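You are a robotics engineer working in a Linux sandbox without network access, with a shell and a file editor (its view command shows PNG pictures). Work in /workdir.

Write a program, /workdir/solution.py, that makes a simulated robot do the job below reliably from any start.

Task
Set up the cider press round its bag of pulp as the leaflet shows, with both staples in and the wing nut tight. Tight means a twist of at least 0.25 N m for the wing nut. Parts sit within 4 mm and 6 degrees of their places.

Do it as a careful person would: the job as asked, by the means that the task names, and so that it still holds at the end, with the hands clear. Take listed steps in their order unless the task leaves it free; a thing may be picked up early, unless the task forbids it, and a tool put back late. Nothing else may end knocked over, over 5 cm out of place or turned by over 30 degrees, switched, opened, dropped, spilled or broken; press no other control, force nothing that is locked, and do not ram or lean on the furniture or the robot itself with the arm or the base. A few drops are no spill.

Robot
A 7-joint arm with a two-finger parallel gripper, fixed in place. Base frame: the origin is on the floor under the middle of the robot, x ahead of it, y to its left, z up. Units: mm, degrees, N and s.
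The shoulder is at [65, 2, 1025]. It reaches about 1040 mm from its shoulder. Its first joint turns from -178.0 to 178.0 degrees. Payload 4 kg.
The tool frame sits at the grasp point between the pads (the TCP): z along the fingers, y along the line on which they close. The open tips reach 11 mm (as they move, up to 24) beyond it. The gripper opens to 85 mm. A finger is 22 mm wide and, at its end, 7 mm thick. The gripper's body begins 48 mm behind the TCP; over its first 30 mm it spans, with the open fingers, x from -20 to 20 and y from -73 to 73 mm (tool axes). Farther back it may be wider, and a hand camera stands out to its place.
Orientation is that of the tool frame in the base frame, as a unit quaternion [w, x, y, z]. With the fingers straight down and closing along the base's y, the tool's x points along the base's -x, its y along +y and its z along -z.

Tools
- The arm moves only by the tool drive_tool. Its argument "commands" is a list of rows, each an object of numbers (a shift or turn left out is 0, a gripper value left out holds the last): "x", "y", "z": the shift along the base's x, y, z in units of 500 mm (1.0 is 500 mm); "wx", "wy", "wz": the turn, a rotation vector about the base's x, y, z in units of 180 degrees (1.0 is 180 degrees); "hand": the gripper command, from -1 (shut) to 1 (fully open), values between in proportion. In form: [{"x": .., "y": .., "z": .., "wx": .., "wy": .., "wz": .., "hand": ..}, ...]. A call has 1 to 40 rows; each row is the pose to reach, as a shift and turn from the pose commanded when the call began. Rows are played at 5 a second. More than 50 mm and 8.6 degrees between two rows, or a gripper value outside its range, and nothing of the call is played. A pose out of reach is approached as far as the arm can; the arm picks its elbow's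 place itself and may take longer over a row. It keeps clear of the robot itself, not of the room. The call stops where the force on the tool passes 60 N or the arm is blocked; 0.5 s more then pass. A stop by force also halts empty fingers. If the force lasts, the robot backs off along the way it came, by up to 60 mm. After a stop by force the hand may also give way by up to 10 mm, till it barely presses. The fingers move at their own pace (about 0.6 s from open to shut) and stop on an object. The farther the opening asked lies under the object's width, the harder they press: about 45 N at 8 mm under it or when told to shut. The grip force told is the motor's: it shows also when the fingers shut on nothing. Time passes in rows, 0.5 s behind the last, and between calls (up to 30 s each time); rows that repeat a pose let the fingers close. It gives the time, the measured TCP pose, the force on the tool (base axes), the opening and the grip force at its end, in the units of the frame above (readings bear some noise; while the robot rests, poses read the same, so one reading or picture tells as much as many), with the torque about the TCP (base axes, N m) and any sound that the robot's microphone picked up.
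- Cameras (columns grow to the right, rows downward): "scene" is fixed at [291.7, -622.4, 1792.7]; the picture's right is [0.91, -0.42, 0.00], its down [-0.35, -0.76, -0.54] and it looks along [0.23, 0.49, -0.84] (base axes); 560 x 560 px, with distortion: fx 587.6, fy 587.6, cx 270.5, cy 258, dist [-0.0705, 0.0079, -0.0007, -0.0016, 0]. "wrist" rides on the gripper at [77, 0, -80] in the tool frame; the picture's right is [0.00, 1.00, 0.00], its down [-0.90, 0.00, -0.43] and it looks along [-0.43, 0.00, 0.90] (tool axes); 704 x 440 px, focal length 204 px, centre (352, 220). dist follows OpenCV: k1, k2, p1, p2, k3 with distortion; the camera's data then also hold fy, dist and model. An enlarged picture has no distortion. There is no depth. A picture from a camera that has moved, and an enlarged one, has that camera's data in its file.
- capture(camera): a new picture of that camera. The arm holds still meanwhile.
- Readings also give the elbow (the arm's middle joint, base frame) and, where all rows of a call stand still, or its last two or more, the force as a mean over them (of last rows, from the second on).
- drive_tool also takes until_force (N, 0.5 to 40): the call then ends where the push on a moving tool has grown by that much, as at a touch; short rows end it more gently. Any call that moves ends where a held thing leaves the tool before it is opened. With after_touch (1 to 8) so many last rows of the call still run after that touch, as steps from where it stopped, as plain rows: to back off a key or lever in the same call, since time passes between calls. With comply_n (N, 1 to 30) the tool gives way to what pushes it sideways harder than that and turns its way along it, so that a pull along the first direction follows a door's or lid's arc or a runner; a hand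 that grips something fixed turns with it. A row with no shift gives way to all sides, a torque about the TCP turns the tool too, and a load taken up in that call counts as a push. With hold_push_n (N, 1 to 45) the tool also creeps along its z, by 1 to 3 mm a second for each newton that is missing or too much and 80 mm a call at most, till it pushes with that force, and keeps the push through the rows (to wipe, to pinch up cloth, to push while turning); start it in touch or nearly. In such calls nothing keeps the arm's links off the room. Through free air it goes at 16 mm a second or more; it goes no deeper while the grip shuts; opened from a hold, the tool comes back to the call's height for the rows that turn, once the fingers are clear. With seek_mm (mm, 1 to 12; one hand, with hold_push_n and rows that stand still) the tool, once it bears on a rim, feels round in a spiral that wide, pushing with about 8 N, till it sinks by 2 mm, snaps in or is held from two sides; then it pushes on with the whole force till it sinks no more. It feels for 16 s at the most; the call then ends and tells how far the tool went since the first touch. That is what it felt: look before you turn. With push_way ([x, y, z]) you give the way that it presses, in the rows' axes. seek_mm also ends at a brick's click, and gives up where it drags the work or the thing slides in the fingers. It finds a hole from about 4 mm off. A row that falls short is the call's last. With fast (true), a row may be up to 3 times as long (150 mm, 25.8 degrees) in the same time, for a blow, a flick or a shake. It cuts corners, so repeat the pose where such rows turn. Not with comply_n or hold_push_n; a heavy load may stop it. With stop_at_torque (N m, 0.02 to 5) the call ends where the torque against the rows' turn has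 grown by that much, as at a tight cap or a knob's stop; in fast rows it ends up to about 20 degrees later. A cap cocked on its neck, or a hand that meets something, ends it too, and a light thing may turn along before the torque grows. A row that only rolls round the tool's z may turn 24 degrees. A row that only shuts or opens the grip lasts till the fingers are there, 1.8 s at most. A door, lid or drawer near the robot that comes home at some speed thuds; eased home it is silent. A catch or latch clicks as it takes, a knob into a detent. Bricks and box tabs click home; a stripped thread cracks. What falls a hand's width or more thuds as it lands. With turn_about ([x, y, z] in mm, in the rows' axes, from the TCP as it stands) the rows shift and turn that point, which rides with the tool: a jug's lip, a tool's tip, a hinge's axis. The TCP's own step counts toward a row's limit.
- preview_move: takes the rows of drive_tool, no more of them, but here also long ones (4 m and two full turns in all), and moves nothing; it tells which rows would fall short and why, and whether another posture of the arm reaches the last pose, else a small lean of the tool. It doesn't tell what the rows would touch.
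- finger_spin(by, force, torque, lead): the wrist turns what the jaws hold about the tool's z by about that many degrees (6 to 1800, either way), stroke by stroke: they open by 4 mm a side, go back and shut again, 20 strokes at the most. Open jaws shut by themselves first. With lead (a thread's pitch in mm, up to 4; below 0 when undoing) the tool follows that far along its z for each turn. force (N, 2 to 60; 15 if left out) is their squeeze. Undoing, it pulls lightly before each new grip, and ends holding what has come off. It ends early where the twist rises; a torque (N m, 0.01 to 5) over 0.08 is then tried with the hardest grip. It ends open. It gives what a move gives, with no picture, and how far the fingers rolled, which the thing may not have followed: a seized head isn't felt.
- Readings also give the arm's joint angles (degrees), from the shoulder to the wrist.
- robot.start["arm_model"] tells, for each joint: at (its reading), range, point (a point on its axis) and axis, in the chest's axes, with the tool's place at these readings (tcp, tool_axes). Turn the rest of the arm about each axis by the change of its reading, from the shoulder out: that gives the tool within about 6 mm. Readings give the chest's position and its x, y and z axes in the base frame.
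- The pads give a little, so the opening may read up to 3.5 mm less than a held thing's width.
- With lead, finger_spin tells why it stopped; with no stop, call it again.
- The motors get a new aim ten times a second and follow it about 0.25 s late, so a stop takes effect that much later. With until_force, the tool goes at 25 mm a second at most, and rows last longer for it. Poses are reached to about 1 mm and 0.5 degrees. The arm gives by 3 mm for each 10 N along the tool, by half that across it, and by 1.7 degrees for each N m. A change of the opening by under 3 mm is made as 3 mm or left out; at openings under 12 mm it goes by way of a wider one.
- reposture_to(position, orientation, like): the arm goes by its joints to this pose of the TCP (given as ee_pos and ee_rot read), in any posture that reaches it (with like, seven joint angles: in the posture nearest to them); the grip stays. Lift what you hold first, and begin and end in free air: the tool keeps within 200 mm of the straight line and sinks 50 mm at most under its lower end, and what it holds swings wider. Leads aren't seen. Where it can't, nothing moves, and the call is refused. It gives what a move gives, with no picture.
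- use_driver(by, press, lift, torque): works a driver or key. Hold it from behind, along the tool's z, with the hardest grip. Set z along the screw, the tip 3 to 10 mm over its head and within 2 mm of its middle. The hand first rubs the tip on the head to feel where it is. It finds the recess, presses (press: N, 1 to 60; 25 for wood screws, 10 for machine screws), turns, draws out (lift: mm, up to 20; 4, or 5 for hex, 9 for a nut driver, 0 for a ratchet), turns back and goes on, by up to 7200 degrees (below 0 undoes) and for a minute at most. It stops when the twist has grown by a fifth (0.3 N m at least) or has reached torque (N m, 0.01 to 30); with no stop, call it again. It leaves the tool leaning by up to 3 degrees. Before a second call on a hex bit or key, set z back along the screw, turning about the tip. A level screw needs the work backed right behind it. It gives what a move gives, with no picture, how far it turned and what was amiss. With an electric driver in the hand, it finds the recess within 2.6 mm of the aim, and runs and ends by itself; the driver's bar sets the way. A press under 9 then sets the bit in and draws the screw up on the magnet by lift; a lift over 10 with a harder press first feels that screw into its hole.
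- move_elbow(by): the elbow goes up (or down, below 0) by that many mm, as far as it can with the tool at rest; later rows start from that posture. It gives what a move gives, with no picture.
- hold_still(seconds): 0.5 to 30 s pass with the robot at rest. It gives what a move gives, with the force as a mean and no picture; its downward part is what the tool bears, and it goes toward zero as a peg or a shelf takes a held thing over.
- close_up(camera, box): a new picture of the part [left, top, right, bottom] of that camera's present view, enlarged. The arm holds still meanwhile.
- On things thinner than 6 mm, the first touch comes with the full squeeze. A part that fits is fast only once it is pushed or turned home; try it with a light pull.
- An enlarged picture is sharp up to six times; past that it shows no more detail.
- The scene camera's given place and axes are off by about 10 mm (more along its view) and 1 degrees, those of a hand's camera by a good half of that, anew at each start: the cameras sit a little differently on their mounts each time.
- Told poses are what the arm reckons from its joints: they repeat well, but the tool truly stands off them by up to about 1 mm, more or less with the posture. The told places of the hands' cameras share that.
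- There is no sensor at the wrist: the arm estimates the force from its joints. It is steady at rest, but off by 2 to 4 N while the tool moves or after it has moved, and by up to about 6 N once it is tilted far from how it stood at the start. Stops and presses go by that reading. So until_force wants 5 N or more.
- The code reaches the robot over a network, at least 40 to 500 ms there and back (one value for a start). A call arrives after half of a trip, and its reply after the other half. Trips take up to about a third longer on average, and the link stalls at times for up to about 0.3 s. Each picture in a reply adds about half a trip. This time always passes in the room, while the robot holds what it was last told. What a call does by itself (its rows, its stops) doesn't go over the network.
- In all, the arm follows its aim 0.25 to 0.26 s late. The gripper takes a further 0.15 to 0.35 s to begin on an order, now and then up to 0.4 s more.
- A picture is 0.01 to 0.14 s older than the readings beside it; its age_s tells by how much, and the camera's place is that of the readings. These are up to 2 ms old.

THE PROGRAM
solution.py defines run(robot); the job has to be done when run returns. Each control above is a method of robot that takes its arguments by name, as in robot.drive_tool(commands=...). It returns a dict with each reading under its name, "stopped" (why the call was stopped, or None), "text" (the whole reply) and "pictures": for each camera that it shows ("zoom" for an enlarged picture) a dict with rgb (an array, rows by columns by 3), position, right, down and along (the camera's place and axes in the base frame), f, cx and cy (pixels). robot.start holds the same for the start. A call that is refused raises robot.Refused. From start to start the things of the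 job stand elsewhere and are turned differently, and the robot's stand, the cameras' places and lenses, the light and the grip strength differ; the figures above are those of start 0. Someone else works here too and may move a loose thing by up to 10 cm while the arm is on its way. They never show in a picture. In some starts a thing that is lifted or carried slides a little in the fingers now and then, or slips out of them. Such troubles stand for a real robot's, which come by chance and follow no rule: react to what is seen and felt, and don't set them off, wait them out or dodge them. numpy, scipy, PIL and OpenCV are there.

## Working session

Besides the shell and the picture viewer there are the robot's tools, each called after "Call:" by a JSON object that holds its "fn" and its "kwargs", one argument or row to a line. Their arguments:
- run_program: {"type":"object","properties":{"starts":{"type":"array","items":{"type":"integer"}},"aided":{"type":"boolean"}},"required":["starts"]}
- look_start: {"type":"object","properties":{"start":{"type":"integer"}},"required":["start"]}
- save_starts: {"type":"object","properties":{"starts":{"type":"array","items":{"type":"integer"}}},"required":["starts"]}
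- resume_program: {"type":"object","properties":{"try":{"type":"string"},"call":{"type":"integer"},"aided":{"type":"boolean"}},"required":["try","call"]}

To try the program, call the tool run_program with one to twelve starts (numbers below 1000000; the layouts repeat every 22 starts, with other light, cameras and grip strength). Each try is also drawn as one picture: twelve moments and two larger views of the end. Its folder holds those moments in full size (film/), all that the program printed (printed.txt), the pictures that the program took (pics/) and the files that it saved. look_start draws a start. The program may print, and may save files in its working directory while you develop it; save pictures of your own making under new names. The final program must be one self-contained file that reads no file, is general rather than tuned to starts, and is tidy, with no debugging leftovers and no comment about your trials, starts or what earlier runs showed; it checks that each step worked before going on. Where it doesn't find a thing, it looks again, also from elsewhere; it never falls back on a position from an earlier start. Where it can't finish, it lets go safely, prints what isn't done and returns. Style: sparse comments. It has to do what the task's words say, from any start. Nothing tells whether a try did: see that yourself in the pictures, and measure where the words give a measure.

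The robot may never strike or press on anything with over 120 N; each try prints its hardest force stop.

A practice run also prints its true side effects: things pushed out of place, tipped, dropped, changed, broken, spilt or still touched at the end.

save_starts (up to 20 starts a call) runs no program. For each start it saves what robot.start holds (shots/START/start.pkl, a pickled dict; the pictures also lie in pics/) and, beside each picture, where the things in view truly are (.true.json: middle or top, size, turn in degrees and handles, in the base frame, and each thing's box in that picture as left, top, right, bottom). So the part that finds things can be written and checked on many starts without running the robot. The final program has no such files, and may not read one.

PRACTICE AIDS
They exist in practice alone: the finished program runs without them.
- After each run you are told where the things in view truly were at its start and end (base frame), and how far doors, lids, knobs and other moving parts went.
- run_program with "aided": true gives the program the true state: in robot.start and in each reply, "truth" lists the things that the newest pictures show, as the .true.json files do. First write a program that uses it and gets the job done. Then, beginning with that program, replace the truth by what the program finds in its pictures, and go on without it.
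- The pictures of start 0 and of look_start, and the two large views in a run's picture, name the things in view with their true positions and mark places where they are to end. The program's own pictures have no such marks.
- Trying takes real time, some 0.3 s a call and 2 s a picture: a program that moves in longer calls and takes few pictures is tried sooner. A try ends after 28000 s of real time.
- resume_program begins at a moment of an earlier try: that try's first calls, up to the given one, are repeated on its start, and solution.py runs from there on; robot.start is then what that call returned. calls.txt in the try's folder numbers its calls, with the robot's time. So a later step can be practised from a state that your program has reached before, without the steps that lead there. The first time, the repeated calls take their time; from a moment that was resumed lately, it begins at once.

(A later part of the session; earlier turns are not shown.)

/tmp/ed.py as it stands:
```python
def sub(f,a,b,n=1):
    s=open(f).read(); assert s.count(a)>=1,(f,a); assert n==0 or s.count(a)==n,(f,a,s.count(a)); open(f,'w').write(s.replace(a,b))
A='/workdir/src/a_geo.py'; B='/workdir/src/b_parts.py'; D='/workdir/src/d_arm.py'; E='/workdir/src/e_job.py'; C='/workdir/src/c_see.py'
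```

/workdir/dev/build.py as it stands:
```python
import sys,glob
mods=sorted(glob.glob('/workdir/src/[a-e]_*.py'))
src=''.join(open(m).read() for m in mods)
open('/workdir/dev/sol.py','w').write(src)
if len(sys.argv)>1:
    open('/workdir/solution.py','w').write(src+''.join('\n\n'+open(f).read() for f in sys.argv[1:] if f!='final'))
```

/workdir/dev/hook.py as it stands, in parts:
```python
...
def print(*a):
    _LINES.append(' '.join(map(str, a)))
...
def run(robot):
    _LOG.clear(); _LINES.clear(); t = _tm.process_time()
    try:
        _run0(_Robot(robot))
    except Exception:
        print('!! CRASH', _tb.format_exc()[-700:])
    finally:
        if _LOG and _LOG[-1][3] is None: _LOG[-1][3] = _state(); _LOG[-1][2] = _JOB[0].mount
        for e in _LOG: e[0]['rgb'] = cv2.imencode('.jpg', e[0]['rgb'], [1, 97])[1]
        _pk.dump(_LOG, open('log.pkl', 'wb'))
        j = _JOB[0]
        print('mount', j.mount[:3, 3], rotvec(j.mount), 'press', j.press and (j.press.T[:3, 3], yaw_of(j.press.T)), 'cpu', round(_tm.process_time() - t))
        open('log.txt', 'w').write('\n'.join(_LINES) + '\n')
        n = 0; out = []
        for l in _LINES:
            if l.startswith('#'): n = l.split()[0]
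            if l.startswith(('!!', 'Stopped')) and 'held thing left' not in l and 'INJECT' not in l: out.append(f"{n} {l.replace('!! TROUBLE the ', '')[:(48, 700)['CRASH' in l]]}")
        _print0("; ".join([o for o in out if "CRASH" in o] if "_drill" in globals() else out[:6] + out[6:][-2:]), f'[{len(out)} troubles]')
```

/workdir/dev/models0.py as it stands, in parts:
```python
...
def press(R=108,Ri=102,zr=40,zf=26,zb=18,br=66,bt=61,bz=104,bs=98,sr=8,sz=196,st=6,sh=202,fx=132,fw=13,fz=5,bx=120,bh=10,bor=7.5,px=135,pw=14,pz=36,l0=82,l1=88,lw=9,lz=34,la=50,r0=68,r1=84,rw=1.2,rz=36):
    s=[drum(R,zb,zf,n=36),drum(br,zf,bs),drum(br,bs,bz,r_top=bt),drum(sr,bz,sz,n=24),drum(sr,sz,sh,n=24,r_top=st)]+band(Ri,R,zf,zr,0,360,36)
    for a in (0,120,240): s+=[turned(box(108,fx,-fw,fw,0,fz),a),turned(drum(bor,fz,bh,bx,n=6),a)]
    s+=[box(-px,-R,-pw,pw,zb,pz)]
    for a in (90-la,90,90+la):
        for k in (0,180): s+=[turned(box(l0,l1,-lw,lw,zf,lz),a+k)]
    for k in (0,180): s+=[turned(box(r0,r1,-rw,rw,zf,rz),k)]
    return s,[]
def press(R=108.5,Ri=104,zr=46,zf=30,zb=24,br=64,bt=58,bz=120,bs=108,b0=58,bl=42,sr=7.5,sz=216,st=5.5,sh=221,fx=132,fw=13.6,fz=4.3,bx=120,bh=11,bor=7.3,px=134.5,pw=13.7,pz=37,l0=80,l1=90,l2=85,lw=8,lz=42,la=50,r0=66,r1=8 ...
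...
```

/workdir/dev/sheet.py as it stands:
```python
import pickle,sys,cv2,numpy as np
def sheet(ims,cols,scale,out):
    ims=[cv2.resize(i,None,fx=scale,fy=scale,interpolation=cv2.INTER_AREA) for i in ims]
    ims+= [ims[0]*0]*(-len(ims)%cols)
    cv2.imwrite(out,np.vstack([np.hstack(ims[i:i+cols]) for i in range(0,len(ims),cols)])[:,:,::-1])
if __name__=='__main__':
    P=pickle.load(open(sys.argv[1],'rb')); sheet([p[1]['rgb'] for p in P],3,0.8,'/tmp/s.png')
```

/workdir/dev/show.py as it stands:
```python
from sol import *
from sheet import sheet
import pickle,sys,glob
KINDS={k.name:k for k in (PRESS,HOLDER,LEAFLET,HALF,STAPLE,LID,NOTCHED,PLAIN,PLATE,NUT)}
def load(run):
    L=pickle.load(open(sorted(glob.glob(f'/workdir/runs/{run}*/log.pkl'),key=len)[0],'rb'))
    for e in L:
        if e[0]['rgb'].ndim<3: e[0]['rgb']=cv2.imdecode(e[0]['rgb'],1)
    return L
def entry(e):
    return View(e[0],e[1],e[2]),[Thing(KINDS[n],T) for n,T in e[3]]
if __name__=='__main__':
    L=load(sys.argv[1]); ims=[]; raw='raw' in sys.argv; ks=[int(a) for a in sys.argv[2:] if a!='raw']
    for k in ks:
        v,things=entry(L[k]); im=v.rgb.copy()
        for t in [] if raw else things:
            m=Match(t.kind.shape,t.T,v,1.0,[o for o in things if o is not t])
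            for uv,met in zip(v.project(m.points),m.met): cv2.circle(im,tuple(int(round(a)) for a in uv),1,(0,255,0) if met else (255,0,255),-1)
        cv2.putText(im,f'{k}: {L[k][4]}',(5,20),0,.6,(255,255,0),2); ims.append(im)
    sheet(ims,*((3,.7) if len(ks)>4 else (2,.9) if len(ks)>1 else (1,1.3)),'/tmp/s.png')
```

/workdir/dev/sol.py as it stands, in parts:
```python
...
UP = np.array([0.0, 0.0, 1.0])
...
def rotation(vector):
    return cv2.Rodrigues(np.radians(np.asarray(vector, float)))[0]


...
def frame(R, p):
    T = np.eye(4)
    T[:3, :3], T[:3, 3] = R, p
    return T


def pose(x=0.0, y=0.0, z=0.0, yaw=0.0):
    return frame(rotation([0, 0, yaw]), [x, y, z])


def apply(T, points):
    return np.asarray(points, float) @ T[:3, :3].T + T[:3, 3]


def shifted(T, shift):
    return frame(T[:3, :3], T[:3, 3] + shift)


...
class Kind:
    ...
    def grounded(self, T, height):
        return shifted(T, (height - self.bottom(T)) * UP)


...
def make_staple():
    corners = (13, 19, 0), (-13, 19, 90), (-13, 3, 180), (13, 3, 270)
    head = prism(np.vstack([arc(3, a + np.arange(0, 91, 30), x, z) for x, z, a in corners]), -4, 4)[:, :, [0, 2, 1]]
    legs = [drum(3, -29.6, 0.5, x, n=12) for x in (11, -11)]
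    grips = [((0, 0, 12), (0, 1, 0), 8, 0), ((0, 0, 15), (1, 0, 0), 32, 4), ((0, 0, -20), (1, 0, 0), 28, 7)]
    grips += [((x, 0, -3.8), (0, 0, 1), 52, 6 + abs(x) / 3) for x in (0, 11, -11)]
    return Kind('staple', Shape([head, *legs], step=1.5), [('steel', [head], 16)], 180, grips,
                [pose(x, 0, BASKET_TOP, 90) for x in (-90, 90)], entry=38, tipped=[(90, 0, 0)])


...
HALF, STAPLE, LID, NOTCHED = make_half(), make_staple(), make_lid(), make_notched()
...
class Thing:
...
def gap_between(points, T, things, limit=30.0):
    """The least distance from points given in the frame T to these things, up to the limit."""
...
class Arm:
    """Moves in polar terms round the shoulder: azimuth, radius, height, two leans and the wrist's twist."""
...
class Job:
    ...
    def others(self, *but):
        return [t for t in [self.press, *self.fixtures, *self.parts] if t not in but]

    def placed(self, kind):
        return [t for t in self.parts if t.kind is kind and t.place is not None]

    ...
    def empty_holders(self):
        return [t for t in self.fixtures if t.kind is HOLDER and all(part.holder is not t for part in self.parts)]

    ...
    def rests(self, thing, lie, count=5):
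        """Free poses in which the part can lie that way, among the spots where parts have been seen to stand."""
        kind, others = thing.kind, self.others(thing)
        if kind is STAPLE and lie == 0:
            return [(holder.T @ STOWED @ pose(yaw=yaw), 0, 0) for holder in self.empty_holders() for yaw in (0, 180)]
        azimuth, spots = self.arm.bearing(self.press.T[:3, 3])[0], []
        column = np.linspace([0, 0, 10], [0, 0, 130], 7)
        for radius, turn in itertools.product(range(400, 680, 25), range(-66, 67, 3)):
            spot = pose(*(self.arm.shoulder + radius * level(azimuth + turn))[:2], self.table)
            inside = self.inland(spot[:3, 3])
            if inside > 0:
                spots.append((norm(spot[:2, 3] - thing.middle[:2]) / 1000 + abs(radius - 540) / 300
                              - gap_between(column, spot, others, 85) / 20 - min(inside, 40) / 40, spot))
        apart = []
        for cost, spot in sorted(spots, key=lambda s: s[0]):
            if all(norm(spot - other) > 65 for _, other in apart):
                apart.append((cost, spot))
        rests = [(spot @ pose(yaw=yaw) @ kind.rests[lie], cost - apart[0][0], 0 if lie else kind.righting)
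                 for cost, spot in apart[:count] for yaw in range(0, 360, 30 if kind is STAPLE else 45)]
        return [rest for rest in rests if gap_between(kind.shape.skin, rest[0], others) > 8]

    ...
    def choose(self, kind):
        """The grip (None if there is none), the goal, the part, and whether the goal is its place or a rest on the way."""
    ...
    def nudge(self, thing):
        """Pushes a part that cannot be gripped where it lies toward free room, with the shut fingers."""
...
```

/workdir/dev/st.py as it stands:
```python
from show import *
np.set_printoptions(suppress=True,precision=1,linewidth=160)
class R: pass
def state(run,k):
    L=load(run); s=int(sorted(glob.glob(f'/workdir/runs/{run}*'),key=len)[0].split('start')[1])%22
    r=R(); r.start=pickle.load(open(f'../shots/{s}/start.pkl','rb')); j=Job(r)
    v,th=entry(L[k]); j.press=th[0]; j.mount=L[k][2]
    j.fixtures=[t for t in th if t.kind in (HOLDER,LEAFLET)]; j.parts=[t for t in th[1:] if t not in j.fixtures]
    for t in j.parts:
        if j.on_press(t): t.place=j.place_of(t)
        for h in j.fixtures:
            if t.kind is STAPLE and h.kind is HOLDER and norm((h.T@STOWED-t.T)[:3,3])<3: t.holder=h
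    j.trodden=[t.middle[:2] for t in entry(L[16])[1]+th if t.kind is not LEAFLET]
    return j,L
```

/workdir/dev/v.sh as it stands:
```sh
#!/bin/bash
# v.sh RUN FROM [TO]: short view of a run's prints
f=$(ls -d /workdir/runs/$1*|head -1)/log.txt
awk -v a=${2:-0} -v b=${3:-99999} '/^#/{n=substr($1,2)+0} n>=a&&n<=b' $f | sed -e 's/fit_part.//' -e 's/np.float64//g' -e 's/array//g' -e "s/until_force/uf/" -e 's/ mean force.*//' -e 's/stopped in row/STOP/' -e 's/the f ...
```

View /tmp/s.png

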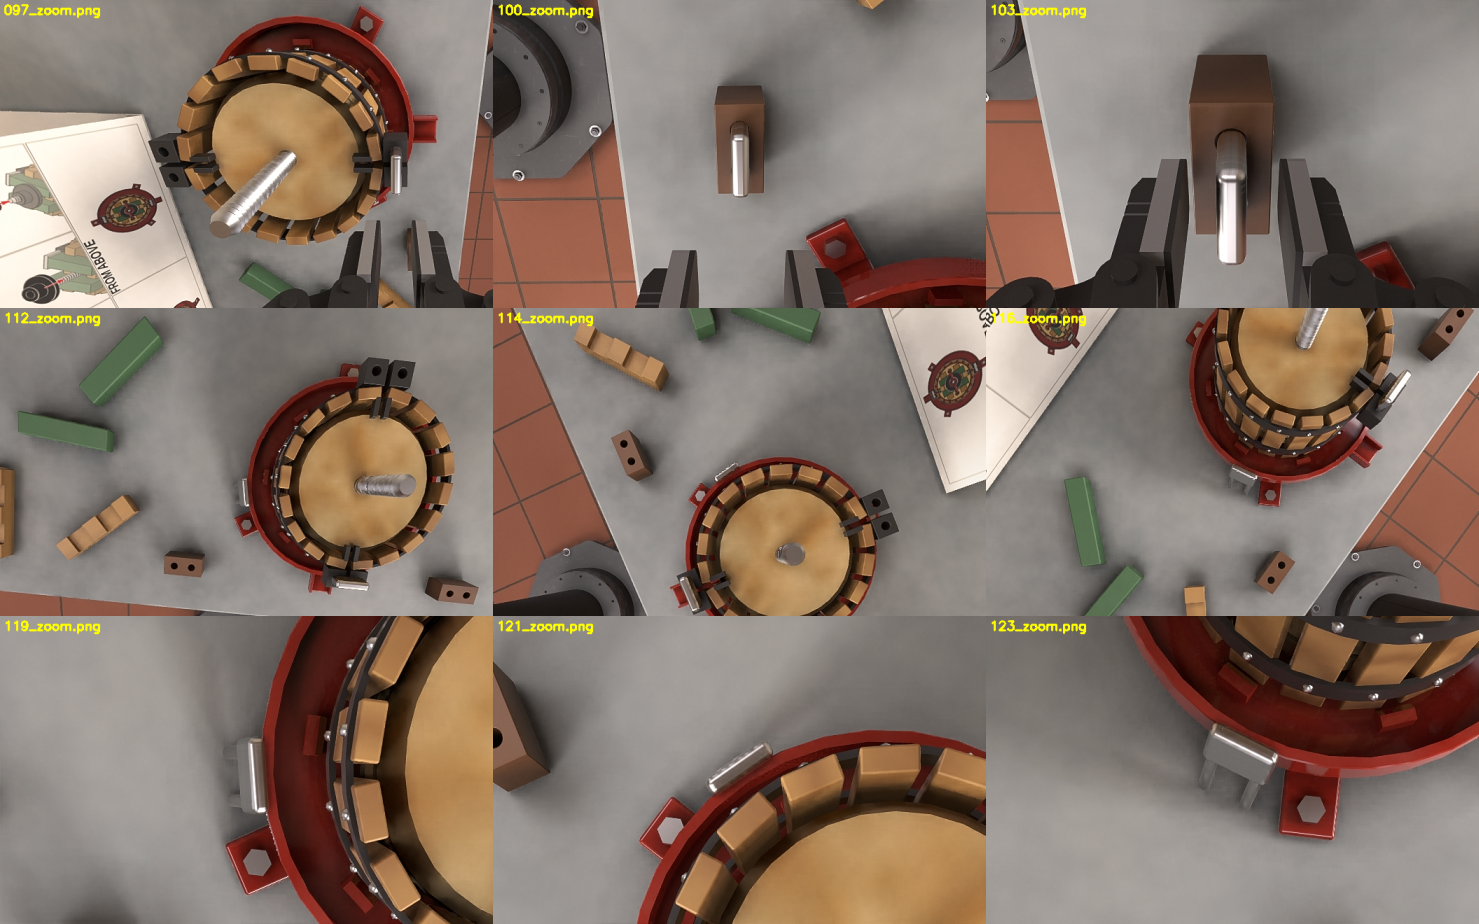

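```bash
cd /workdir/dev; grep -n "pic" /workdir/runs/032_start122/log.txt | sed -n 24,34p | cut -c1-80; cat > t_stap.py <<'EOF'
import sys,time
from st import *
class Stop(Exception): pass
def setup():
    j,L=state('032_start122',int(os.environ.get('K',31)))
    for t in [t for t in j.parts if t.kind is STAPLE and t.place is None]: j.parts.remove(t)
    def travel(*a,**k): raise Stop
    j.travel=travel
    return j
import os
def settle(T,j,way,others):
    """slide along way until touching"""
    for _ in range(200):
        if gap_between(STAPLE.shape.skin,shifted(T,0.5*way),others)<0.1: break
        T=shifted(T,0.5*way)
    return T
def poses(j):
    P=j.press.T; others=j.others()
    for az in (25,60,100,150,195,215,280,330):
        F=P@pose(yaw=az); out=F[:3,0]
        for name,R in (('lean12',rotation([0,-12,0])@rotation([0,0,90])),('lean35',rotation([0,-35,0])@rotation([0,0,90])),
                       ('headdown',rotation([0,-15,0])@rotation([0,0,90])@rotation([180,0,0]))):
            T=STAPLE.grounded(F@frame(R,[190,0,0]),j.table)
            yield name,az,settle(T,j,-out,others)
        for r in (95,115):
            for yaw in (0,90):
                T=F@pose(r,0,0,yaw)@STAPLE.rests[1]
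                if gap_between(STAPLE.shape.skin,T,others)>0: yield f'flat{r}',az,T
        for name,R in (('gut_stand',rotation([0,-14,0])@rotation([0,0,90])),('gut_edge',rotation([0,25,0])@rotation([90,0,0])@rotation([0,0,90])),
                       ('gut_out',rotation([0,35,0])@rotation([0,0,90]))):
            best=None
            for r in np.arange(86,108,1.):
                T=F@frame(R,[0,0,0])@pose(*-STAPLE.shape.middle); T=shifted(T,r*out+85*UP)
                if gap_between(STAPLE.shape.skin,T,others)<0: continue
                T=settle(T,j,-UP,others)
                if best is None or T[2,3]<best[2,3]: best=T
            if best is not None: yield name,az,best
if __name__=='__main__':
    j=setup(); print([(t.kind.name,t.place) for t in j.parts if t.place is not None],len(j.empty_holders()))
    res=collections.defaultdict(list); t0=time.time()
    for name,az,T in poses(j):
        if len(sys.argv)>1 and not any(name.startswith(a) for a in sys.argv[1:]): continue
        s=Thing(STAPLE,T); j.parts.append(s)
        grip,goal,thing,final=j.choose(STAPLE)
        if grip is None:
            try: j.nudge(s); r='?'
            except Stop: r='N'
            except DeadEnd: r='-'
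        else: r=f"g{grip.family[2]}{'F' if final else ''}"
        j.parts.remove(s); res[name].append(f'{az}:{r}')
    for k,v in res.items(): print(k,' '.join(v))
    print(round(time.time()-t0),'s')
EOF
timeout 560 python3 t_stap.py
```

```text
129:#59 pic23 work/advance/take/grasp
133:#62 pic24 work/advance/take/grasp
138:#66 pic25 /advance/set_in_place/bring/inspect_hold
142:#68 pic26 /advance/set_in_place/bring/inspect_hold
150:#73 pic27 work/advance/set_in_place
156:#75 pic28 work/advance/take/grasp
160:#78 pic29 work/advance/take/grasp
165:#82 pic30 /advance/set_in_place/bring/inspect_hold
168:#84 pic31 /advance/set_in_place/bring/inspect_hold
175:#89 pic32 work/advance/set_in_place
180:#91 pic33 work/advance/take/grasp
```

```bash
cd /workdir/dev; sed -i "s/os.environ.get('K',31)/os.environ.get('K',27)/; s/        j.parts.remove(s); res\[name\].append(f'{az}:{r}')/        j.parts.remove(s); res[name].append(f'{az}:{r}'); os.environ.get('V') and print(name,az,r,s.lie,s.middle,round(time.time()-t0),flush=True)/" t_stap.py; V=1 OMP_NUM_THREADS=1 timeout 200 python3 t_stap.py lean12
```

```text
[('basket half', 1), ('basket half', 0)] 2
lean12 25 - 0 [721.4  -1.3 765.2] 6
lean12 60 g1F 0 [698.1  92.1 765.1] 9
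lean12 100 g0F 0 [582.6 137.5 765.1] 10
lean12 150 - 0 [514.4   8.1 765. ] 15
lean12 195 - 0 [500.2 -81.1 765.1] 20
lean12 215 g1 0 [ 519.7 -117.3  765.1] 25
lean12 280 g1 0 [ 635.5 -165.5  765.2] 29
lean12 330 g0F 0 [ 780.5 -146.1  765.1] 30
lean12 25:- 60:g1F 100:g0F 150:- 195:- 215:g1 280:g1 330:g0F
31 s
```

```bash
cd /workdir/dev; python3 - <<'EOF'
s=open('t_stap.py').read()
s=s.replace("if t.kind is STAPLE and t.place is None]","if t.place is None]")
s=s.replace("    j=setup(); print(","""    if os.environ.get('NEW'): STAPLE.grips+=[(np.array([0,y,z],float),np.array([1.,0,0]),32,7) for y,z in eval(os.environ['NEW'])]
    j=setup(); print(""")
s=s.replace("(25,60,100,150,195,215,280,330)","(25,65,100,150,205,280,325)")
open('t_stap.py','w').write(s)
EOF
(V=1 OMP_NUM_THREADS=1 timeout 570 python3 t_stap.py > /tmp/old.txt &  V=1 OMP_NUM_THREADS=1 NEW='[(8,15),(-8,15)]' timeout 570 python3 t_stap.py > /tmp/new.txt; wait); tail -10 /tmp/old.txt; echo; tail -10 /tmp/new.txt
```

```text
gut_out 325 g1 0 [ 703.  -112.   796.1] 447
lean12 25:- 65:g1 100:g1 150:- 205:g1 280:g1 325:-
lean35 25:N 65:N 100:N 150:- 205:- 280:N 325:N
headdown 25:- 65:- 100:- 150:- 205:- 280:N 325:-
flat95 25:- 25:- 65:g4 65:g1 100:g1 150:- 150:- 205:- 205:- 280:g4 280:g1 325:- 325:-
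flat115 25:- 25:- 65:g3 65:g1 100:g1 150:g4 150:g1 205:g4 205:- 280:g3 280:g1 325:- 325:-
gut_stand 25:- 65:- 100:g1F 150:g1 205:- 280:g1F 325:-
gut_edge 25:- 65:- 100:- 150:- 205:- 280:- 325:-
gut_out 25:g1 65:g1F 100:g1F 150:g1 205:g1 280:g1F 325:g1
447 s

gut_out 325 g1 0 [ 703.  -112.   796.1] 422
lean12 25:g7 65:g7 100:g7 150:g7 205:g7 280:g7 325:g7
lean35 25:g7 65:g7 100:g7 150:g7 205:g7 280:g7 325:g7
headdown 25:- 65:g6 100:g6 150:- 205:- 280:g6 325:-
flat95 25:- 25:- 65:g4 65:g6 100:g6 150:- 150:g6 205:- 205:g6 280:g4 280:g6 325:- 325:-
flat115 25:- 25:- 65:g3 65:g6 100:g1 150:g4 150:g6 205:g4 205:g6 280:g3 280:g6 325:- 325:-
gut_stand 25:- 65:g7 100:g1F 150:g1 205:- 280:g1F 325:-
gut_edge 25:- 65:- 100:- 150:- 205:- 280:- 325:-
gut_out 25:g1 65:g1F 100:g1F 150:g1 205:g1 280:g1F 325:g1
422 s
```

```bash
cd /workdir/dev; cat > /tmp/e2.py <<'EOF'
exec(open('/tmp/ed.py').read())
sub(B,'''    grips += [((x, 0, -3.8), (0, 0, 1), 52, 6 + abs(x) / 3) for x in (0, 11, -11)]
''','''    grips += [((x, 0, -3.8), (0, 0, 1), 52, 6 + abs(x) / 3) for x in (0, 11, -11)]
    grips += [((0, y, 15), (1, 0, 0), 32, 9) for y in (8, -8)]
''')
sub(B,'''entry=38, tipped=[(90, 0, 0)])''','''entry=38, tipped=[(90, 0, 0)], righting=60)''')
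sub(E,'''        rests = [(spot @ pose(yaw=yaw) @ kind.rests[lie], cost - apart[0][0], 0 if lie else kind.righting)
''','''        lean = kind.righting if lie == 0 or kind is STAPLE else 0
        rests = [(spot @ pose(yaw=yaw) @ kind.rests[lie], cost - apart[0][0], lean)
''')
EOF
python3 /tmp/e2.py; python3 build.py; (V=1 OMP_NUM_THREADS=1 timeout 570 python3 t_stap.py gut_e gut_s > /tmp/old.txt &  V=1 OMP_NUM_THREADS=1 timeout 570 python3 t_stap.py head flat1 > /tmp/new.txt; wait); tail -3 /tmp/old.txt; echo; tail -3 /tmp/new.txt
```

```text
gut_stand 25:- 65:g7 100:g1F 150:g1 205:- 280:g1F 325:-
gut_edge 25:- 65:g4 100:g3 150:g4 205:- 280:g3 325:g3
136 s

headdown 25:- 65:g1 100:g6 150:g6 205:g1 280:g1 325:-
flat115 25:- 25:- 65:g3 65:g6 100:g1 150:g4 150:g6 205:g4 205:g6 280:g3 280:g6 325:- 325:-
189 s
```

```bash
cd /workdir/dev; cat > rimdrill.py <<'EOF'
_DONE = set(); _play0 = Arm.play
def _play(a, poses, gap=None, **options):
    j = _JOB[0]
    if not j.held or j.held.kind is not STAPLE or options or gap is not None or len(j.placed(STAPLE)) in _DONE:
        return _play0(a, poses, gap, **options)
    rng = np.random.default_rng(int(j.press.T[0, 3] * 1000) % 100000 + len(j.placed(STAPLE)))
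    want = rng.uniform(96, 122)
    rs = [norm((T - j.press.T)[:2, 3]) for T in [a.T] + poses]
    k = next((k for k in range(len(poses)) if rs[k] > want >= rs[k + 1]), None)
    if k is None:
        return _play0(a, poses)
    _DONE.add(len(j.placed(STAPLE)))
    A = ([a.T] + poses)[k]; T = shifted(poses[k], (A - poses[k])[:3, 3] * (want - rs[k + 1]) / (rs[k] - rs[k + 1]))
    _play0(a, poses[:k] + [T] * 2); _play0(a, [a.T] * 4, 22)
    print('!! INJECT staple at', apply(inv(j.press.T), a.T[:3, 3]).round())
    a.stopped = 'the held thing left the tool'; return a.stopped
Arm.play = _play
_todo0 = Job.to_do
Job.to_do = lambda s: [k for k in _todo0(s) if k in (HALF, STAPLE)]
_run1 = run
def run(robot):
    _DONE.clear(); _run1(robot)
EOF
python3 build.py hook.py rimdrill.py
```

```text
(no output)
```

Call:
{"fn": "run_program", "kwargs": {
  "starts": [145,1,3,14,19,21],
  "aided": true
}}

```text
start 145: the program ran to its end; ended at 426 s after 180 calls; force stops 0; side effects: none; picture: runs/035_start145/film.png
truly, at the start (base frame, mm): basket half middle [707.0, -194.0, 791.0], turned -72.0 degrees; locking staple middle [497.0, -230.0, 772.0], turned -90.0 degrees; half lid middle [547.0, -342.0, 757.0], turned -77.0 degrees; notched block middle [532.0, 245.0, 753.0], turned 129.0 degrees; plain block middle [642.0, 280.0, 752.0], turned -95.0 degrees; basket half middle [705.0, 62.0, 791.0], turned 59.0 degrees; locking staple middle [497.0, 130.0, 772.0], turned -90.0 degrees; half lid middle [566.0, -499.0, 757.0], turned 167.0 degrees; notched block middle [538.0, 374.0, 753.0], turned -7.0 degrees; plain block middle [719.0, 214.0, 752.0], turned -46.0 degrees; pressure plate middle [743.0, -337.0, 751.0], turned -121.0 degrees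; wing nut middle [798.0, -519.0, 758.0], turned 146.0 degrees
truly, at the end (base frame, mm): basket half middle [616.0, -90.0, 823.0], turned -90.0 degrees; locking staple middle [547.0, -294.0, 744.0], turned 92.0 degrees; half lid middle [547.0, -343.0, 757.0], turned -78.0 degrees; notched block middle [532.0, 245.0, 753.0], turned 129.0 degrees; plain block middle [642.0, 280.0, 752.0], turned -95.0 degrees; basket half middle [615.0, -9.0, 823.0], turned 90.0 degrees; locking staple middle [526.0, -50.0, 870.0], turned 91.0 degrees; half lid middle [566.0, -499.0, 757.0], turned 167.0 degrees; notched block middle [538.0, 374.0, 753.0], turned -7.0 degrees; plain block middle [719.0, 214.0, 752.0], turned -46.0 degrees; pressure plate middle [743.0, -337.0, 751.0], turned -121.0 degrees; wing nut middle [798.0, -519.0, 758.0], turned 146.0 degrees; leaflet middle [931.0, 147.0, 873.0], turned -92.0 degrees
#70 staple left the fingers; #157 staple is not where it was; #178 staple is out of reach; #180 Stopped: the staple is out of reach. Not fitted: [4 troubles]

start 1: the program ran to its end; ended at 794 s after 315 calls; force stops 0; side effects: none; picture: runs/035_start1/film.png
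truly, at the start (base frame, mm): basket half middle [627.0, -72.0, 791.0], turned 83.0 degrees; locking staple middle [397.0, -130.0, 772.0], turned -90.0 degrees; half lid middle [413.0, -253.0, 757.0], turned 170.0 degrees; notched block middle [528.0, 492.0, 753.0], turned -14.0 degrees; plain block middle [628.0, 320.0, 752.0], turned 155.0 degrees; basket half middle [582.0, 192.0, 791.0], turned 66.0 degrees; locking staple middle [397.0, 230.0, 772.0], turned -90.0 degrees; half lid middle [671.0, -410.0, 757.0], turned 0.0 degrees; notched block middle [343.0, 170.0, 753.0], turned 92.0 degrees; plain block middle [581.0, 410.0, 752.0], turned -158.0 degrees; pressure plate middle [728.0, -225.0, 751.0], turned 143.0 degrees; wing nut middle [465.0, -429.0, 758.0], turned -163.0 degrees
truly, at the end (base frame, mm): basket half middle [515.0, 10.0, 823.0], turned -90.0 degrees; locking staple middle [425.0, 52.0, 870.0], turned 89.0 degrees; half lid middle [413.0, -253.0, 757.0], turned 170.0 degrees; notched block middle [528.0, 492.0, 753.0], turned -14.0 degrees; plain block middle [628.0, 320.0, 752.0], turned 155.0 degrees; basket half middle [515.0, 91.0, 823.0], turned 90.0 degrees; locking staple middle [606.0, 50.0, 870.0], turned -91.0 degrees; half lid middle [671.0, -410.0, 757.0], turned 0.0 degrees; notched block middle [343.0, 170.0, 753.0], turned 92.0 degrees; plain block middle [581.0, 410.0, 752.0], turned -158.0 degrees; pressure plate middle [728.0, -225.0, 751.0], turned 143.0 degrees; wing nut middle [465.0, -429.0, 758.0], turned -163.0 degrees
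#69 staple left the fingers; #214 staple left the fingers; #235 fingers did not close on the staple [3 troubles]

start 3: the program ran to its end; ended at 542 s after 233 calls; force stops 0; side effects: none; picture: runs/035_start3/film.png
truly, at the start (base frame, mm): basket half middle [685.0, -183.0, 791.0], turned 91.0 degrees; locking staple middle [447.0, -180.0, 772.0], turned -90.0 degrees; half lid middle [513.0, -320.0, 757.0], turned -163.0 degrees; notched block middle [497.0, 336.0, 753.0], turned 99.0 degrees; plain block middle [438.0, 309.0, 752.0], turned -85.0 degrees; basket half middle [697.0, 208.0, 791.0], turned 9.0 degrees; locking staple middle [447.0, 180.0, 772.0], turned -90.0 degrees; half lid middle [670.0, -492.0, 757.0], turned -86.0 degrees; notched block middle [595.0, 196.0, 753.0], turned -106.0 degrees; plain block middle [646.0, 424.0, 752.0], turned -71.0 degrees; pressure plate middle [855.0, -204.0, 751.0], turned -68.0 degrees; wing nut middle [702.0, -300.0, 758.0], turned -32.0 degrees
truly, at the end (base frame, mm): basket half middle [566.0, 40.0, 823.0], turned 90.0 degrees; locking staple middle [476.0, 1.0, 870.0], turned -90.0 degrees; half lid middle [513.0, -320.0, 757.0], turned -163.0 degrees; notched block middle [497.0, 336.0, 753.0], turned 99.0 degrees; plain block middle [438.0, 309.0, 752.0], turned -85.0 degrees; basket half middle [565.0, -41.0, 823.0], turned -90.0 degrees; locking staple middle [656.0, -1.0, 870.0], turned -89.0 degrees; half lid middle [670.0, -492.0, 757.0], turned -86.0 degrees; notched block middle [595.0, 196.0, 753.0], turned -106.0 degrees; plain block middle [646.0, 424.0, 752.0], turned -71.0 degrees; pressure plate middle [855.0, -204.0, 751.0], turned -68.0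 degrees; wing nut middle [702.0, -300.0, 758.0], turned -32.0 degrees; leaflet middle [891.0, 177.0, 873.0], turned -93.0 degrees
#69 staple left the fingers; #142 staple left the fingers [2 troubles]

start 14: the program ran to its end; ended at 1755 s after 713 calls; force stops 0; side effects: none; picture: runs/035_start14/film.png
truly, at the start (base frame, mm): basket half middle [632.0, 485.0, 791.0], turned 26.0 degrees; locking staple middle [408.0, 224.0, 772.0], turned -45.0 degrees; half lid middle [542.0, 224.0, 757.0], turned -75.0 degrees; notched block middle [373.0, 597.0, 753.0], turned -115.0 degrees; plain block middle [90.0, 479.0, 752.0], turned 134.0 degrees; basket half middle [59.0, 698.0, 791.0], turned -152.0 degrees; locking staple middle [153.0, 479.0, 772.0], turned -45.0 degrees; half lid middle [590.0, 50.0, 757.0], turned -86.0 degrees; notched block middle [202.0, 808.0, 753.0], turned 156.0 degrees; plain block middle [214.0, 554.0, 752.0], turned -64.0 degrees; pressure plate middle [653.0, 290.0, 751.0], turned 136.0 degrees; wing nut middle [694.0, 148.0, 758.0], turned -15.0 degrees
truly, at the end (base frame, mm): basket half middle [393.0, 407.0, 823.0], turned -46.0 degrees; locking staple middle [301.0, 373.0, 870.0], turned -44.0 degrees; half lid middle [542.0, 224.0, 757.0], turned -75.0 degrees; notched block middle [373.0, 597.0, 753.0], turned -115.0 degrees; plain block middle [90.0, 479.0, 752.0], turned 134.0 degrees; basket half middle [336.0, 464.0, 823.0], turned 135.0 degrees; locking staple middle [-18.0, 624.0, 744.0], turned 108.0 degrees; half lid middle [590.0, 50.0, 757.0], turned -86.0 degrees; notched block middle [202.0, 808.0, 753.0], turned 156.0 degrees; plain block middle [214.0, 554.0, 752.0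], turned -64.0 degrees; pressure plate middle [653.0, 290.0, 751.0], turned 136.0 degrees; wing nut middle [694.0, 148.0, 758.0], turned -15.0 degrees; leaflet middle [400.0, 831.0, 873.0], turned -45.0 degrees
#69 staple left the fingers; #204 fingers did not close on the staple; #243 staple is not where it was; #427 staple is not seen on the press; #516 fingers did not close on the staple; #711 staple is lost; #713 Stopped: the staple is lost. Not fitted: staple [7 troubles]

start 19: the program ran to its end; ended at 681 s after 270 calls; force stops 0; side effects: none; picture: runs/035_start19/film.png
truly, at the start (base frame, mm): basket half middle [665.0, -217.0, 791.0], turned -21.0 degrees; locking staple middle [397.0, -230.0, 772.0], turned -90.0 degrees; half lid middle [511.0, -248.0, 757.0], turned 6.0 degrees; notched block middle [353.0, 225.0, 753.0], turned -101.0 degrees; plain block middle [382.0, 56.0, 752.0], turned 43.0 degrees; basket half middle [543.0, 115.0, 791.0], turned 86.0 degrees; locking staple middle [397.0, 130.0, 772.0], turned -90.0 degrees; half lid middle [448.0, -458.0, 757.0], turned 115.0 degrees; notched block middle [432.0, 290.0, 753.0], turned 57.0 degrees; plain block middle [544.0, 290.0, 752.0], turned 141.0 degrees; pressure plate middle [605.0, -431.0, 751.0], turned 112.0 degrees; wing nut middle [387.0, -327.0, 758.0], turned -72.0 degrees
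truly, at the end (base frame, mm): basket half middle [516.0, -91.0, 823.0], turned -90.0 degrees; locking staple middle [605.0, -50.0, 870.0], turned 91.0 degrees; half lid middle [511.0, -248.0, 757.0], turned 6.0 degrees; notched block middle [353.0, 225.0, 753.0], turned -101.0 degrees; plain block middle [382.0, 56.0, 752.0], turned 43.0 degrees; basket half middle [515.0, -9.0, 823.0], turned 90.0 degrees; locking staple middle [426.0, -50.0, 870.0], turned 91.0 degrees; half lid middle [448.0, -458.0, 757.0], turned 115.0 degrees; notched block middle [432.0, 290.0, 753.0], turned 57.0 degrees; plain block middle [544.0, 290.0, 752.0], turned 141.0 degrees; pressure plate middle [605.0, -431.0, 751.0], turned 112.0 degrees; wing nut middle [387.0, -327.0, 758.0], turned -72.0 degrees; leaflet middle [860.0, 207.0, 873.0], turned -81.0 degrees
#70 staple left the fingers; #130 staple left the fingers; #174 !! TROUBLE a move was refused (it found no way t [3 troubles]

start 21: the program ran to its end; ended at 783 s after 299 calls; force stops 0; side effects: none; picture: runs/035_start21/film.png
truly, at the start (base frame, mm): basket half middle [715.0, -41.0, 791.0], turned -118.0 degrees; locking staple middle [447.0, -80.0, 772.0], turned -90.0 degrees; half lid middle [405.0, 114.0, 757.0], turned -159.0 degrees; notched block middle [416.0, 500.0, 753.0], turned 100.0 degrees; plain block middle [508.0, 451.0, 752.0], turned -82.0 degrees; basket half middle [641.0, 260.0, 791.0], turned -100.0 degrees; locking staple middle [447.0, 280.0, 772.0], turned -90.0 degrees; half lid middle [491.0, -281.0, 757.0], turned 19.0 degrees; notched block middle [490.0, 325.0, 753.0], turned -85.0 degrees; plain block middle [580.0, 462.0, 752.0], turned 82.0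 degrees; pressure plate middle [675.0, -217.0, 751.0], turned 149.0 degrees; wing nut middle [665.0, -338.0, 758.0], turned -144.0 degrees
truly, at the end (base frame, mm): basket half middle [566.0, 58.0, 823.0], turned -89.0 degrees; locking staple middle [447.0, -80.0, 772.0], turned -90.0 degrees; half lid middle [405.0, 114.0, 757.0], turned -159.0 degrees; notched block middle [416.0, 500.0, 753.0], turned 100.0 degrees; plain block middle [508.0, 451.0, 752.0], turned -82.0 degrees; basket half middle [566.0, 142.0, 823.0], turned 90.0 degrees; locking staple middle [459.0, 104.0, 790.0], turned 79.0 degrees; half lid middle [491.0, -281.0, 757.0], turned 19.0 degrees; notched block middle [490.0, 325.0, 753.0], turned -85.0 degrees; plain block middle [580.0, 462.0, 752.0], turned 82.0 degrees; pressure plate middle [675.0, -217.0, 751.0], turned 149.0 degrees; wing nut middle [665.0, -338.0, 758.0], turned -144.0 degrees
#35 basket half left the fingers; #89 staple left the fingers; #112 staple left the fingers; #297 staple is out of reach; #299 Stopped: the staple is out of reach. Not fitted: [5 troubles]
```

```bash
cd /workdir/dev; f(){ awk '/^#/{n=substr($1,2)+0} /^(!!|   hunt|   plan staple)/{print n, $0} /^#.*(nudge\/ease|set_aside\/ease|set_aside\/lower)/{print}' /workdir/runs/$1/log.txt | grep -v "held thing left\|cost inf" | sed -e 's/!! TROUBLE the /! /' -e 's/array//g' -e 's/  */ /g' -e 's/\[ /[/g' -e 's/\.0\b//g' -e 's/\. / /g' -e 's/\.\]/]/g' -e 's/ M\[.*//' | awk '/plan staple/{k=$1; if(k==pk){last=$0; next} pk=k} {if(last)print last; last=""; print}' | cut -c1-190; }; f 035_start145; echo; f 035_start21 | tail -n +4
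```

```text
60 plan staple [498.1 130.6 772.6] cost 1.05 (([0 , 0 , 29.3]), 26, ([16.6, 457.1, 805.7, -0 , -0.1, 73.4]), ([-6.1, 468.2, 903.6, 0.1, -0.1, -84 ])) 0.1s
60 plan staple [497.7 -229.6 772.3] cost 1.05 (([0 , 0 , 29.3]), 26, ([-27.7, 494.2, 805.4, 0 , -0.1, -62.4]), ([-6.1, 468.2, 903.6, 0 , -0.1, -84 ])) 0.1s
70 !! INJECT staple at [-89 -31 214]
70 ! staple left the fingers
78 hunt staple 0.40 [559 -19 858] lie 0; 0.28 [402 -20 751] lie 1; 0.28 [413 -97 743] lie 1 2s TRUE [([547, -294, 744], 92, 90), ([497, 130, 772], -90, 0)]
78 hunt staple 0.39 [428 26 764] lie 0; 0.38 [428 24 765] lie 0; 0.32 [428 8 766] lie 0 7s TRUE [([547, -294, 744], 92, 90), ([497, 130, 772], -90, 0)]
111 hunt staple 0.42 [646 -145 797] lie 0; 0.39 [661 -138 789] lie 0; 0.37 [612 -150 796] lie 0 3s TRUE [([547, -294, 744], 92, 90), ([497, 130, 772], -90, 0)]
111 hunt staple 0.59 [842 -38 751] lie 1; 0.36 [685 -29 877] lie 0; 0.35 [648 -143 791] lie 0 9s TRUE [([547, -294, 744], 92, 90), ([497, 130, 772], -90, 0)]
136 plan staple [498.1 130.6 772.6] cost 1.05 (([0 , 0 , 29.3]), 26, ([16.6, 457.1, 805.7, -0 , -0.1, 73.4]), ([-6.1, 468.2, 903.6, 0.1, -0.1, -84 ])) 0.1s
136 plan staple [842.8 -36 749.8] cost 27.43 (([-4.5, 24.4, 27.2]), 50, ([-4.7, 779.5, 777.8, 39.1, -16.1, 85 ]), ([-26 , 513.5, 803.3, -34.1, 29.8, 32.4])) 0.4s
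152 plan staple [842.8 -36 749.8] cost 27.43 (([-4.5, 24.4, 27.2]), 50, ([-4.7, 779.5, 777.8, 39.1, -16.1, 85 ]), ([-26 , 513.5, 803.3, -34.1, 29.8, 32.4])) 0.4s
157 ! staple is not where it was
165 hunt staple 0.44 [841 -34 758] lie 1; 0.40 [845 -35 748] lie 1; 0.29 [728 -52 762] lie 0 2s TRUE [([547, -294, 744], 92, 90), ([526, -50, 870], 91, 0)]
165 hunt staple 0.62 [842 -36 749] lie 1; 0.57 [846 -36 746] lie 1; 0.50 [842 -37 756] lie 1 8s TRUE [([547, -294, 744], 92, 90), ([526, -50, 870], 91, 0)]
178 plan staple [669.2 139.5 744.4] cost 21.54 (([2.3, 23.7, 27.1]), 50, ([15.7, 630.4, 768.1, -48.3, 4.2, -102.1]), ([15.6, 478.8, 803.5, 19.5, 37.8, -18.4])) 0.2s
178 plan staple [666.2 -297 744.4] cost 35.60 (([4.5, 24.4, 26.7]), 50, ([-27.6, 649.8, 768.8, 37.6, -33 , 34.8]), ([15.3, 478.9, 803.1, 27.5, 34.8, -21.3])) 0.1s
178 ! staple is out of reach

82 plan staple [446.8 -79.7 772.1] cost 1.75 (([0 , 0 , 29.3]), 26, ([-11.6, 394.9, 805.2, 0 , -0.1, -78.4]), ([13.6, 426.4, 903.4, 0.1, -0.1, 76.3])) 0.1s
89 ! staple left the fingers
97 hunt staple 0.40 [566 187 848] lie 0; 0.35 [556 183 869] lie 1; 0.32 [525 181 875] lie 1 2s TRUE [([447, -80, 772], -90, 0), ([446, 280, 772], -90, 0)]
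97 hunt staple 0.45 [573 185 876] lie 0; 0.42 [577 184 885] lie 0; 0.36 [572 175 863] lie 1 8s TRUE [([447, -80, 772], -90, 0), ([446, 280, 772], -90, 0)]
103 plan staple [446.8 -79.7 772.1] cost 1.75 (([0 , 0 , 29.3]), 26, ([-11.6, 394.9, 805.2, 0 , -0.1, -78.4]), ([13.6, 426.4, 903.4, 0.1, -0.1, 76.3])) 0.1s
103 plan staple [446.5 280.5 772.4] cost 1.03 (([0 , 0 , 29.3]), 26, ([36 , 477.6, 805.5, -0 , -0.1, 54 ]), ([13.6, 426.4, 903.4, -0 , -0.1, 76.3])) 0.1s
112 !! INJECT staple at [-89 45 213]
112 ! staple left the fingers
120 hunt staple 0.33 [380 71 767] lie 0; 0.33 [438 108 789] lie 1; 0.31 [553 27 864] lie 1 3s TRUE [([447, -80, 772], -90, 0), ([459, 104, 790], 79, 103)]
120 hunt staple 0.32 [445 90 789] lie 1; 0.32 [380 89 766] lie 0; 0.30 [450 123 785] lie 1 9s TRUE [([447, -80, 772], -90, 0), ([459, 104, 790], 79, 103)]
155 hunt staple 0.37 [585 190 802] lie 0; 0.36 [602 190 767] lie 0; 0.34 [607 152 869] lie 0 2s TRUE [([447, -80, 772], -90, 0), ([459, 104, 790], 79, 103)]
155 hunt staple 0.38 [593 197 797] lie 0; 0.37 [596 195 795] lie 0; 0.36 [580 173 862] lie 1 7s TRUE [([447, -80, 772], -90, 0), ([459, 104, 790], 79, 103)]
188 hunt staple 0.40 [588 177 874] lie 0; 0.30 [517 202 749] lie 1; 0.16 [491 341 743] lie 1 2s TRUE [([447, -80, 772], -90, 0), ([459, 104, 790], 79, 103)]
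188 hunt staple 0.39 [523 429 777] lie 0; 0.28 [523 208 743] lie 1; 0.27 [519 208 749] lie 1 7s TRUE [([447, -80, 772], -90, 0), ([459, 104, 790], 79, 103)]
207 hunt staple 0.40 [489 80 876] lie 1; 0.35 [645 68 764] lie 0; 0.34 [453 -66 800] lie 0 3s TRUE [([447, -80, 772], -90, 0), ([459, 104, 790], 79, 103)]
207 hunt staple 0.39 [622 77 896] lie 0; 0.37 [623 68 878] lie 0; 0.36 [622 76 896] lie 0 7s TRUE [([447, -80, 772], -90, 0), ([459, 104, 790], 79, 103)]
239 hunt staple 0.30 [370 180 771] lie 0; 0.27 [500 181 868] lie 1; 0.25 [507 203 780] lie 1 2s TRUE [([447, -80, 772], -90, 0), ([459, 104, 790], 79, 103)]
239 hunt staple 0.37 [510 183 859] lie 0; 0.36 [494 178 852] lie 1; 0.32 [521 182 778] lie 0 7s TRUE [([447, -80, 772], -90, 0), ([459, 104, 790], 79, 103)]
270 hunt staple 0.39 [450 99 774] lie 0; 0.35 [447 95 784] lie 1; 0.33 [486 36 879] lie 1 2s TRUE [([447, -80, 772], -90, 0), ([459, 104, 790], 79, 103)]
270 hunt staple 0.45 [445 89 797] lie 1; 0.43 [481 92 899] lie 0; 0.34 [444 95 780] lie 1 7s TRUE [([447, -80, 772], -90, 0), ([459, 104, 790], 79, 103)]
297 plan staple [446.5 280.5 772.4] cost 1.03 (([0 , 0 , 29.3]), 26, ([36 , 477.6, 805.5, -0 , -0.1, 54 ]), ([13.6, 426.4, 903.4, -0 , -0.1, 76.3])) 0.1s
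297 plan staple [446.5 280.5 772.4] cost 1.03 (([-0 , 0 , 29.3]), 26, ([36 , 477.6, 805.5, -0 , -0.1, 54 ]), ([13.6, 426.4, 903.4, -0 , -0.1, 76.3])) 0.1s
297 ! staple is out of reach
```

```bash
cd /workdir/dev; W=150 ./v.sh 035_start145 130 136 | grep "fit staple\|pic" | tail -8; W=150 ./v.sh 035_start21 271 297 | grep "fit staple\|pic"; python3 - <<'EOF'
from show import *
import re
def pk(run,n):
    for l in open(f'/workdir/runs/{run}/log.txt'):
        if l.startswith(f'#{n} pic'): return int(l.split()[1][3:])
ims=[]
for run,ns in (('035_start145',(132,134,136)),('035_start21',(116,118,120))):
    L=load(run)
    for n in ns:
        k=pk(run,n)
        if k is None: continue
        im=L[k][0]['rgb'].copy(); cv2.putText(im,f'{run} #{n}',(5,20),0,.6,(255,255,0),2); ims.append(im)
sheet(ims,3,.7,'/tmp/s.png')
EOF
```

```text
#130 pic53 d_lost/hunt/examine/look_round/look_down
 fit staple 0.35 moved [4.2 -4. 0.5] [0.8 0.2 1.9] at [664.8 -142.1 789.5] yaw 29.7 tilt 1.8
#132 pic54 d_lost/hunt/examine/look_round/look_down
#134 pic55 d_lost/hunt/examine/look_round/look_down
#136 pic56 d_lost/hunt/examine/look_round/look_down
 fit staple 0.48 moved [-3.9 1.7 -2.8] [-1. -1. 0.1] at [607.9 -148.3 792.9] yaw -3.9 tilt 12.3
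#272 pic115 d_lost/hunt/examine/look_round/look_down
#274 pic116 d_lost/hunt/examine/look_round/look_down
#276 pic117 d_lost/hunt/examine/look_round/look_down
 fit staple 0.61 moved [1. 2.8 -1.1] [-0.8 1.1 0.2] at [446.5 92.1 795.7] yaw -179.3 tilt 134.3
 fit staple 0.42 moved [-1. -4.4 0. ] [0. -0. 6.9] at [445.5 87.8 744.2] yaw -171.6 tilt 90.0
#281 pic118 d_lost/hunt/examine/look_round/look_down
#283 pic119 d_lost/hunt/examine/look_round/look_down
#285 pic120 d_lost/hunt/examine/look_round/look_down
 fit staple 0.37 moved [1.6 -4.2 -2.8] [-0. 0.5 -0.1] at [483. 87.4 896.2] yaw 52.6 tilt 39.1
#287 pic121 d_lost/hunt/examine/look_round/look_down
#289 pic122 d_lost/hunt/examine/look_round/look_down
#291 pic123 d_lost/hunt/examine/look_round/look_down
 fit staple 0.39 moved [-4.4 0.2 -1. ] [3.2 0.7 -0.6] at [469.9 100.6 869.2] yaw 89.4 tilt 3.3
#293 pic124 d_lost/hunt/examine/look_round/look_down
#295 pic125 d_lost/hunt/examine/look_round/look_down
#297 pic126 d_lost/hunt/examine/look_round/look_down
 fit staple 0.59 moved [-0.7 2.4 -4.4] [-0.2 -0.1 0.1] at [449.4 101.2 769.3] yaw 163.9 tilt 24.2
 fit staple 0.44 moved [-0.1 0.1 -1.7] [-0.2 -0.1 0.2] at [449.3 101.3 768.2] yaw 164.1 tilt 24.1
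```

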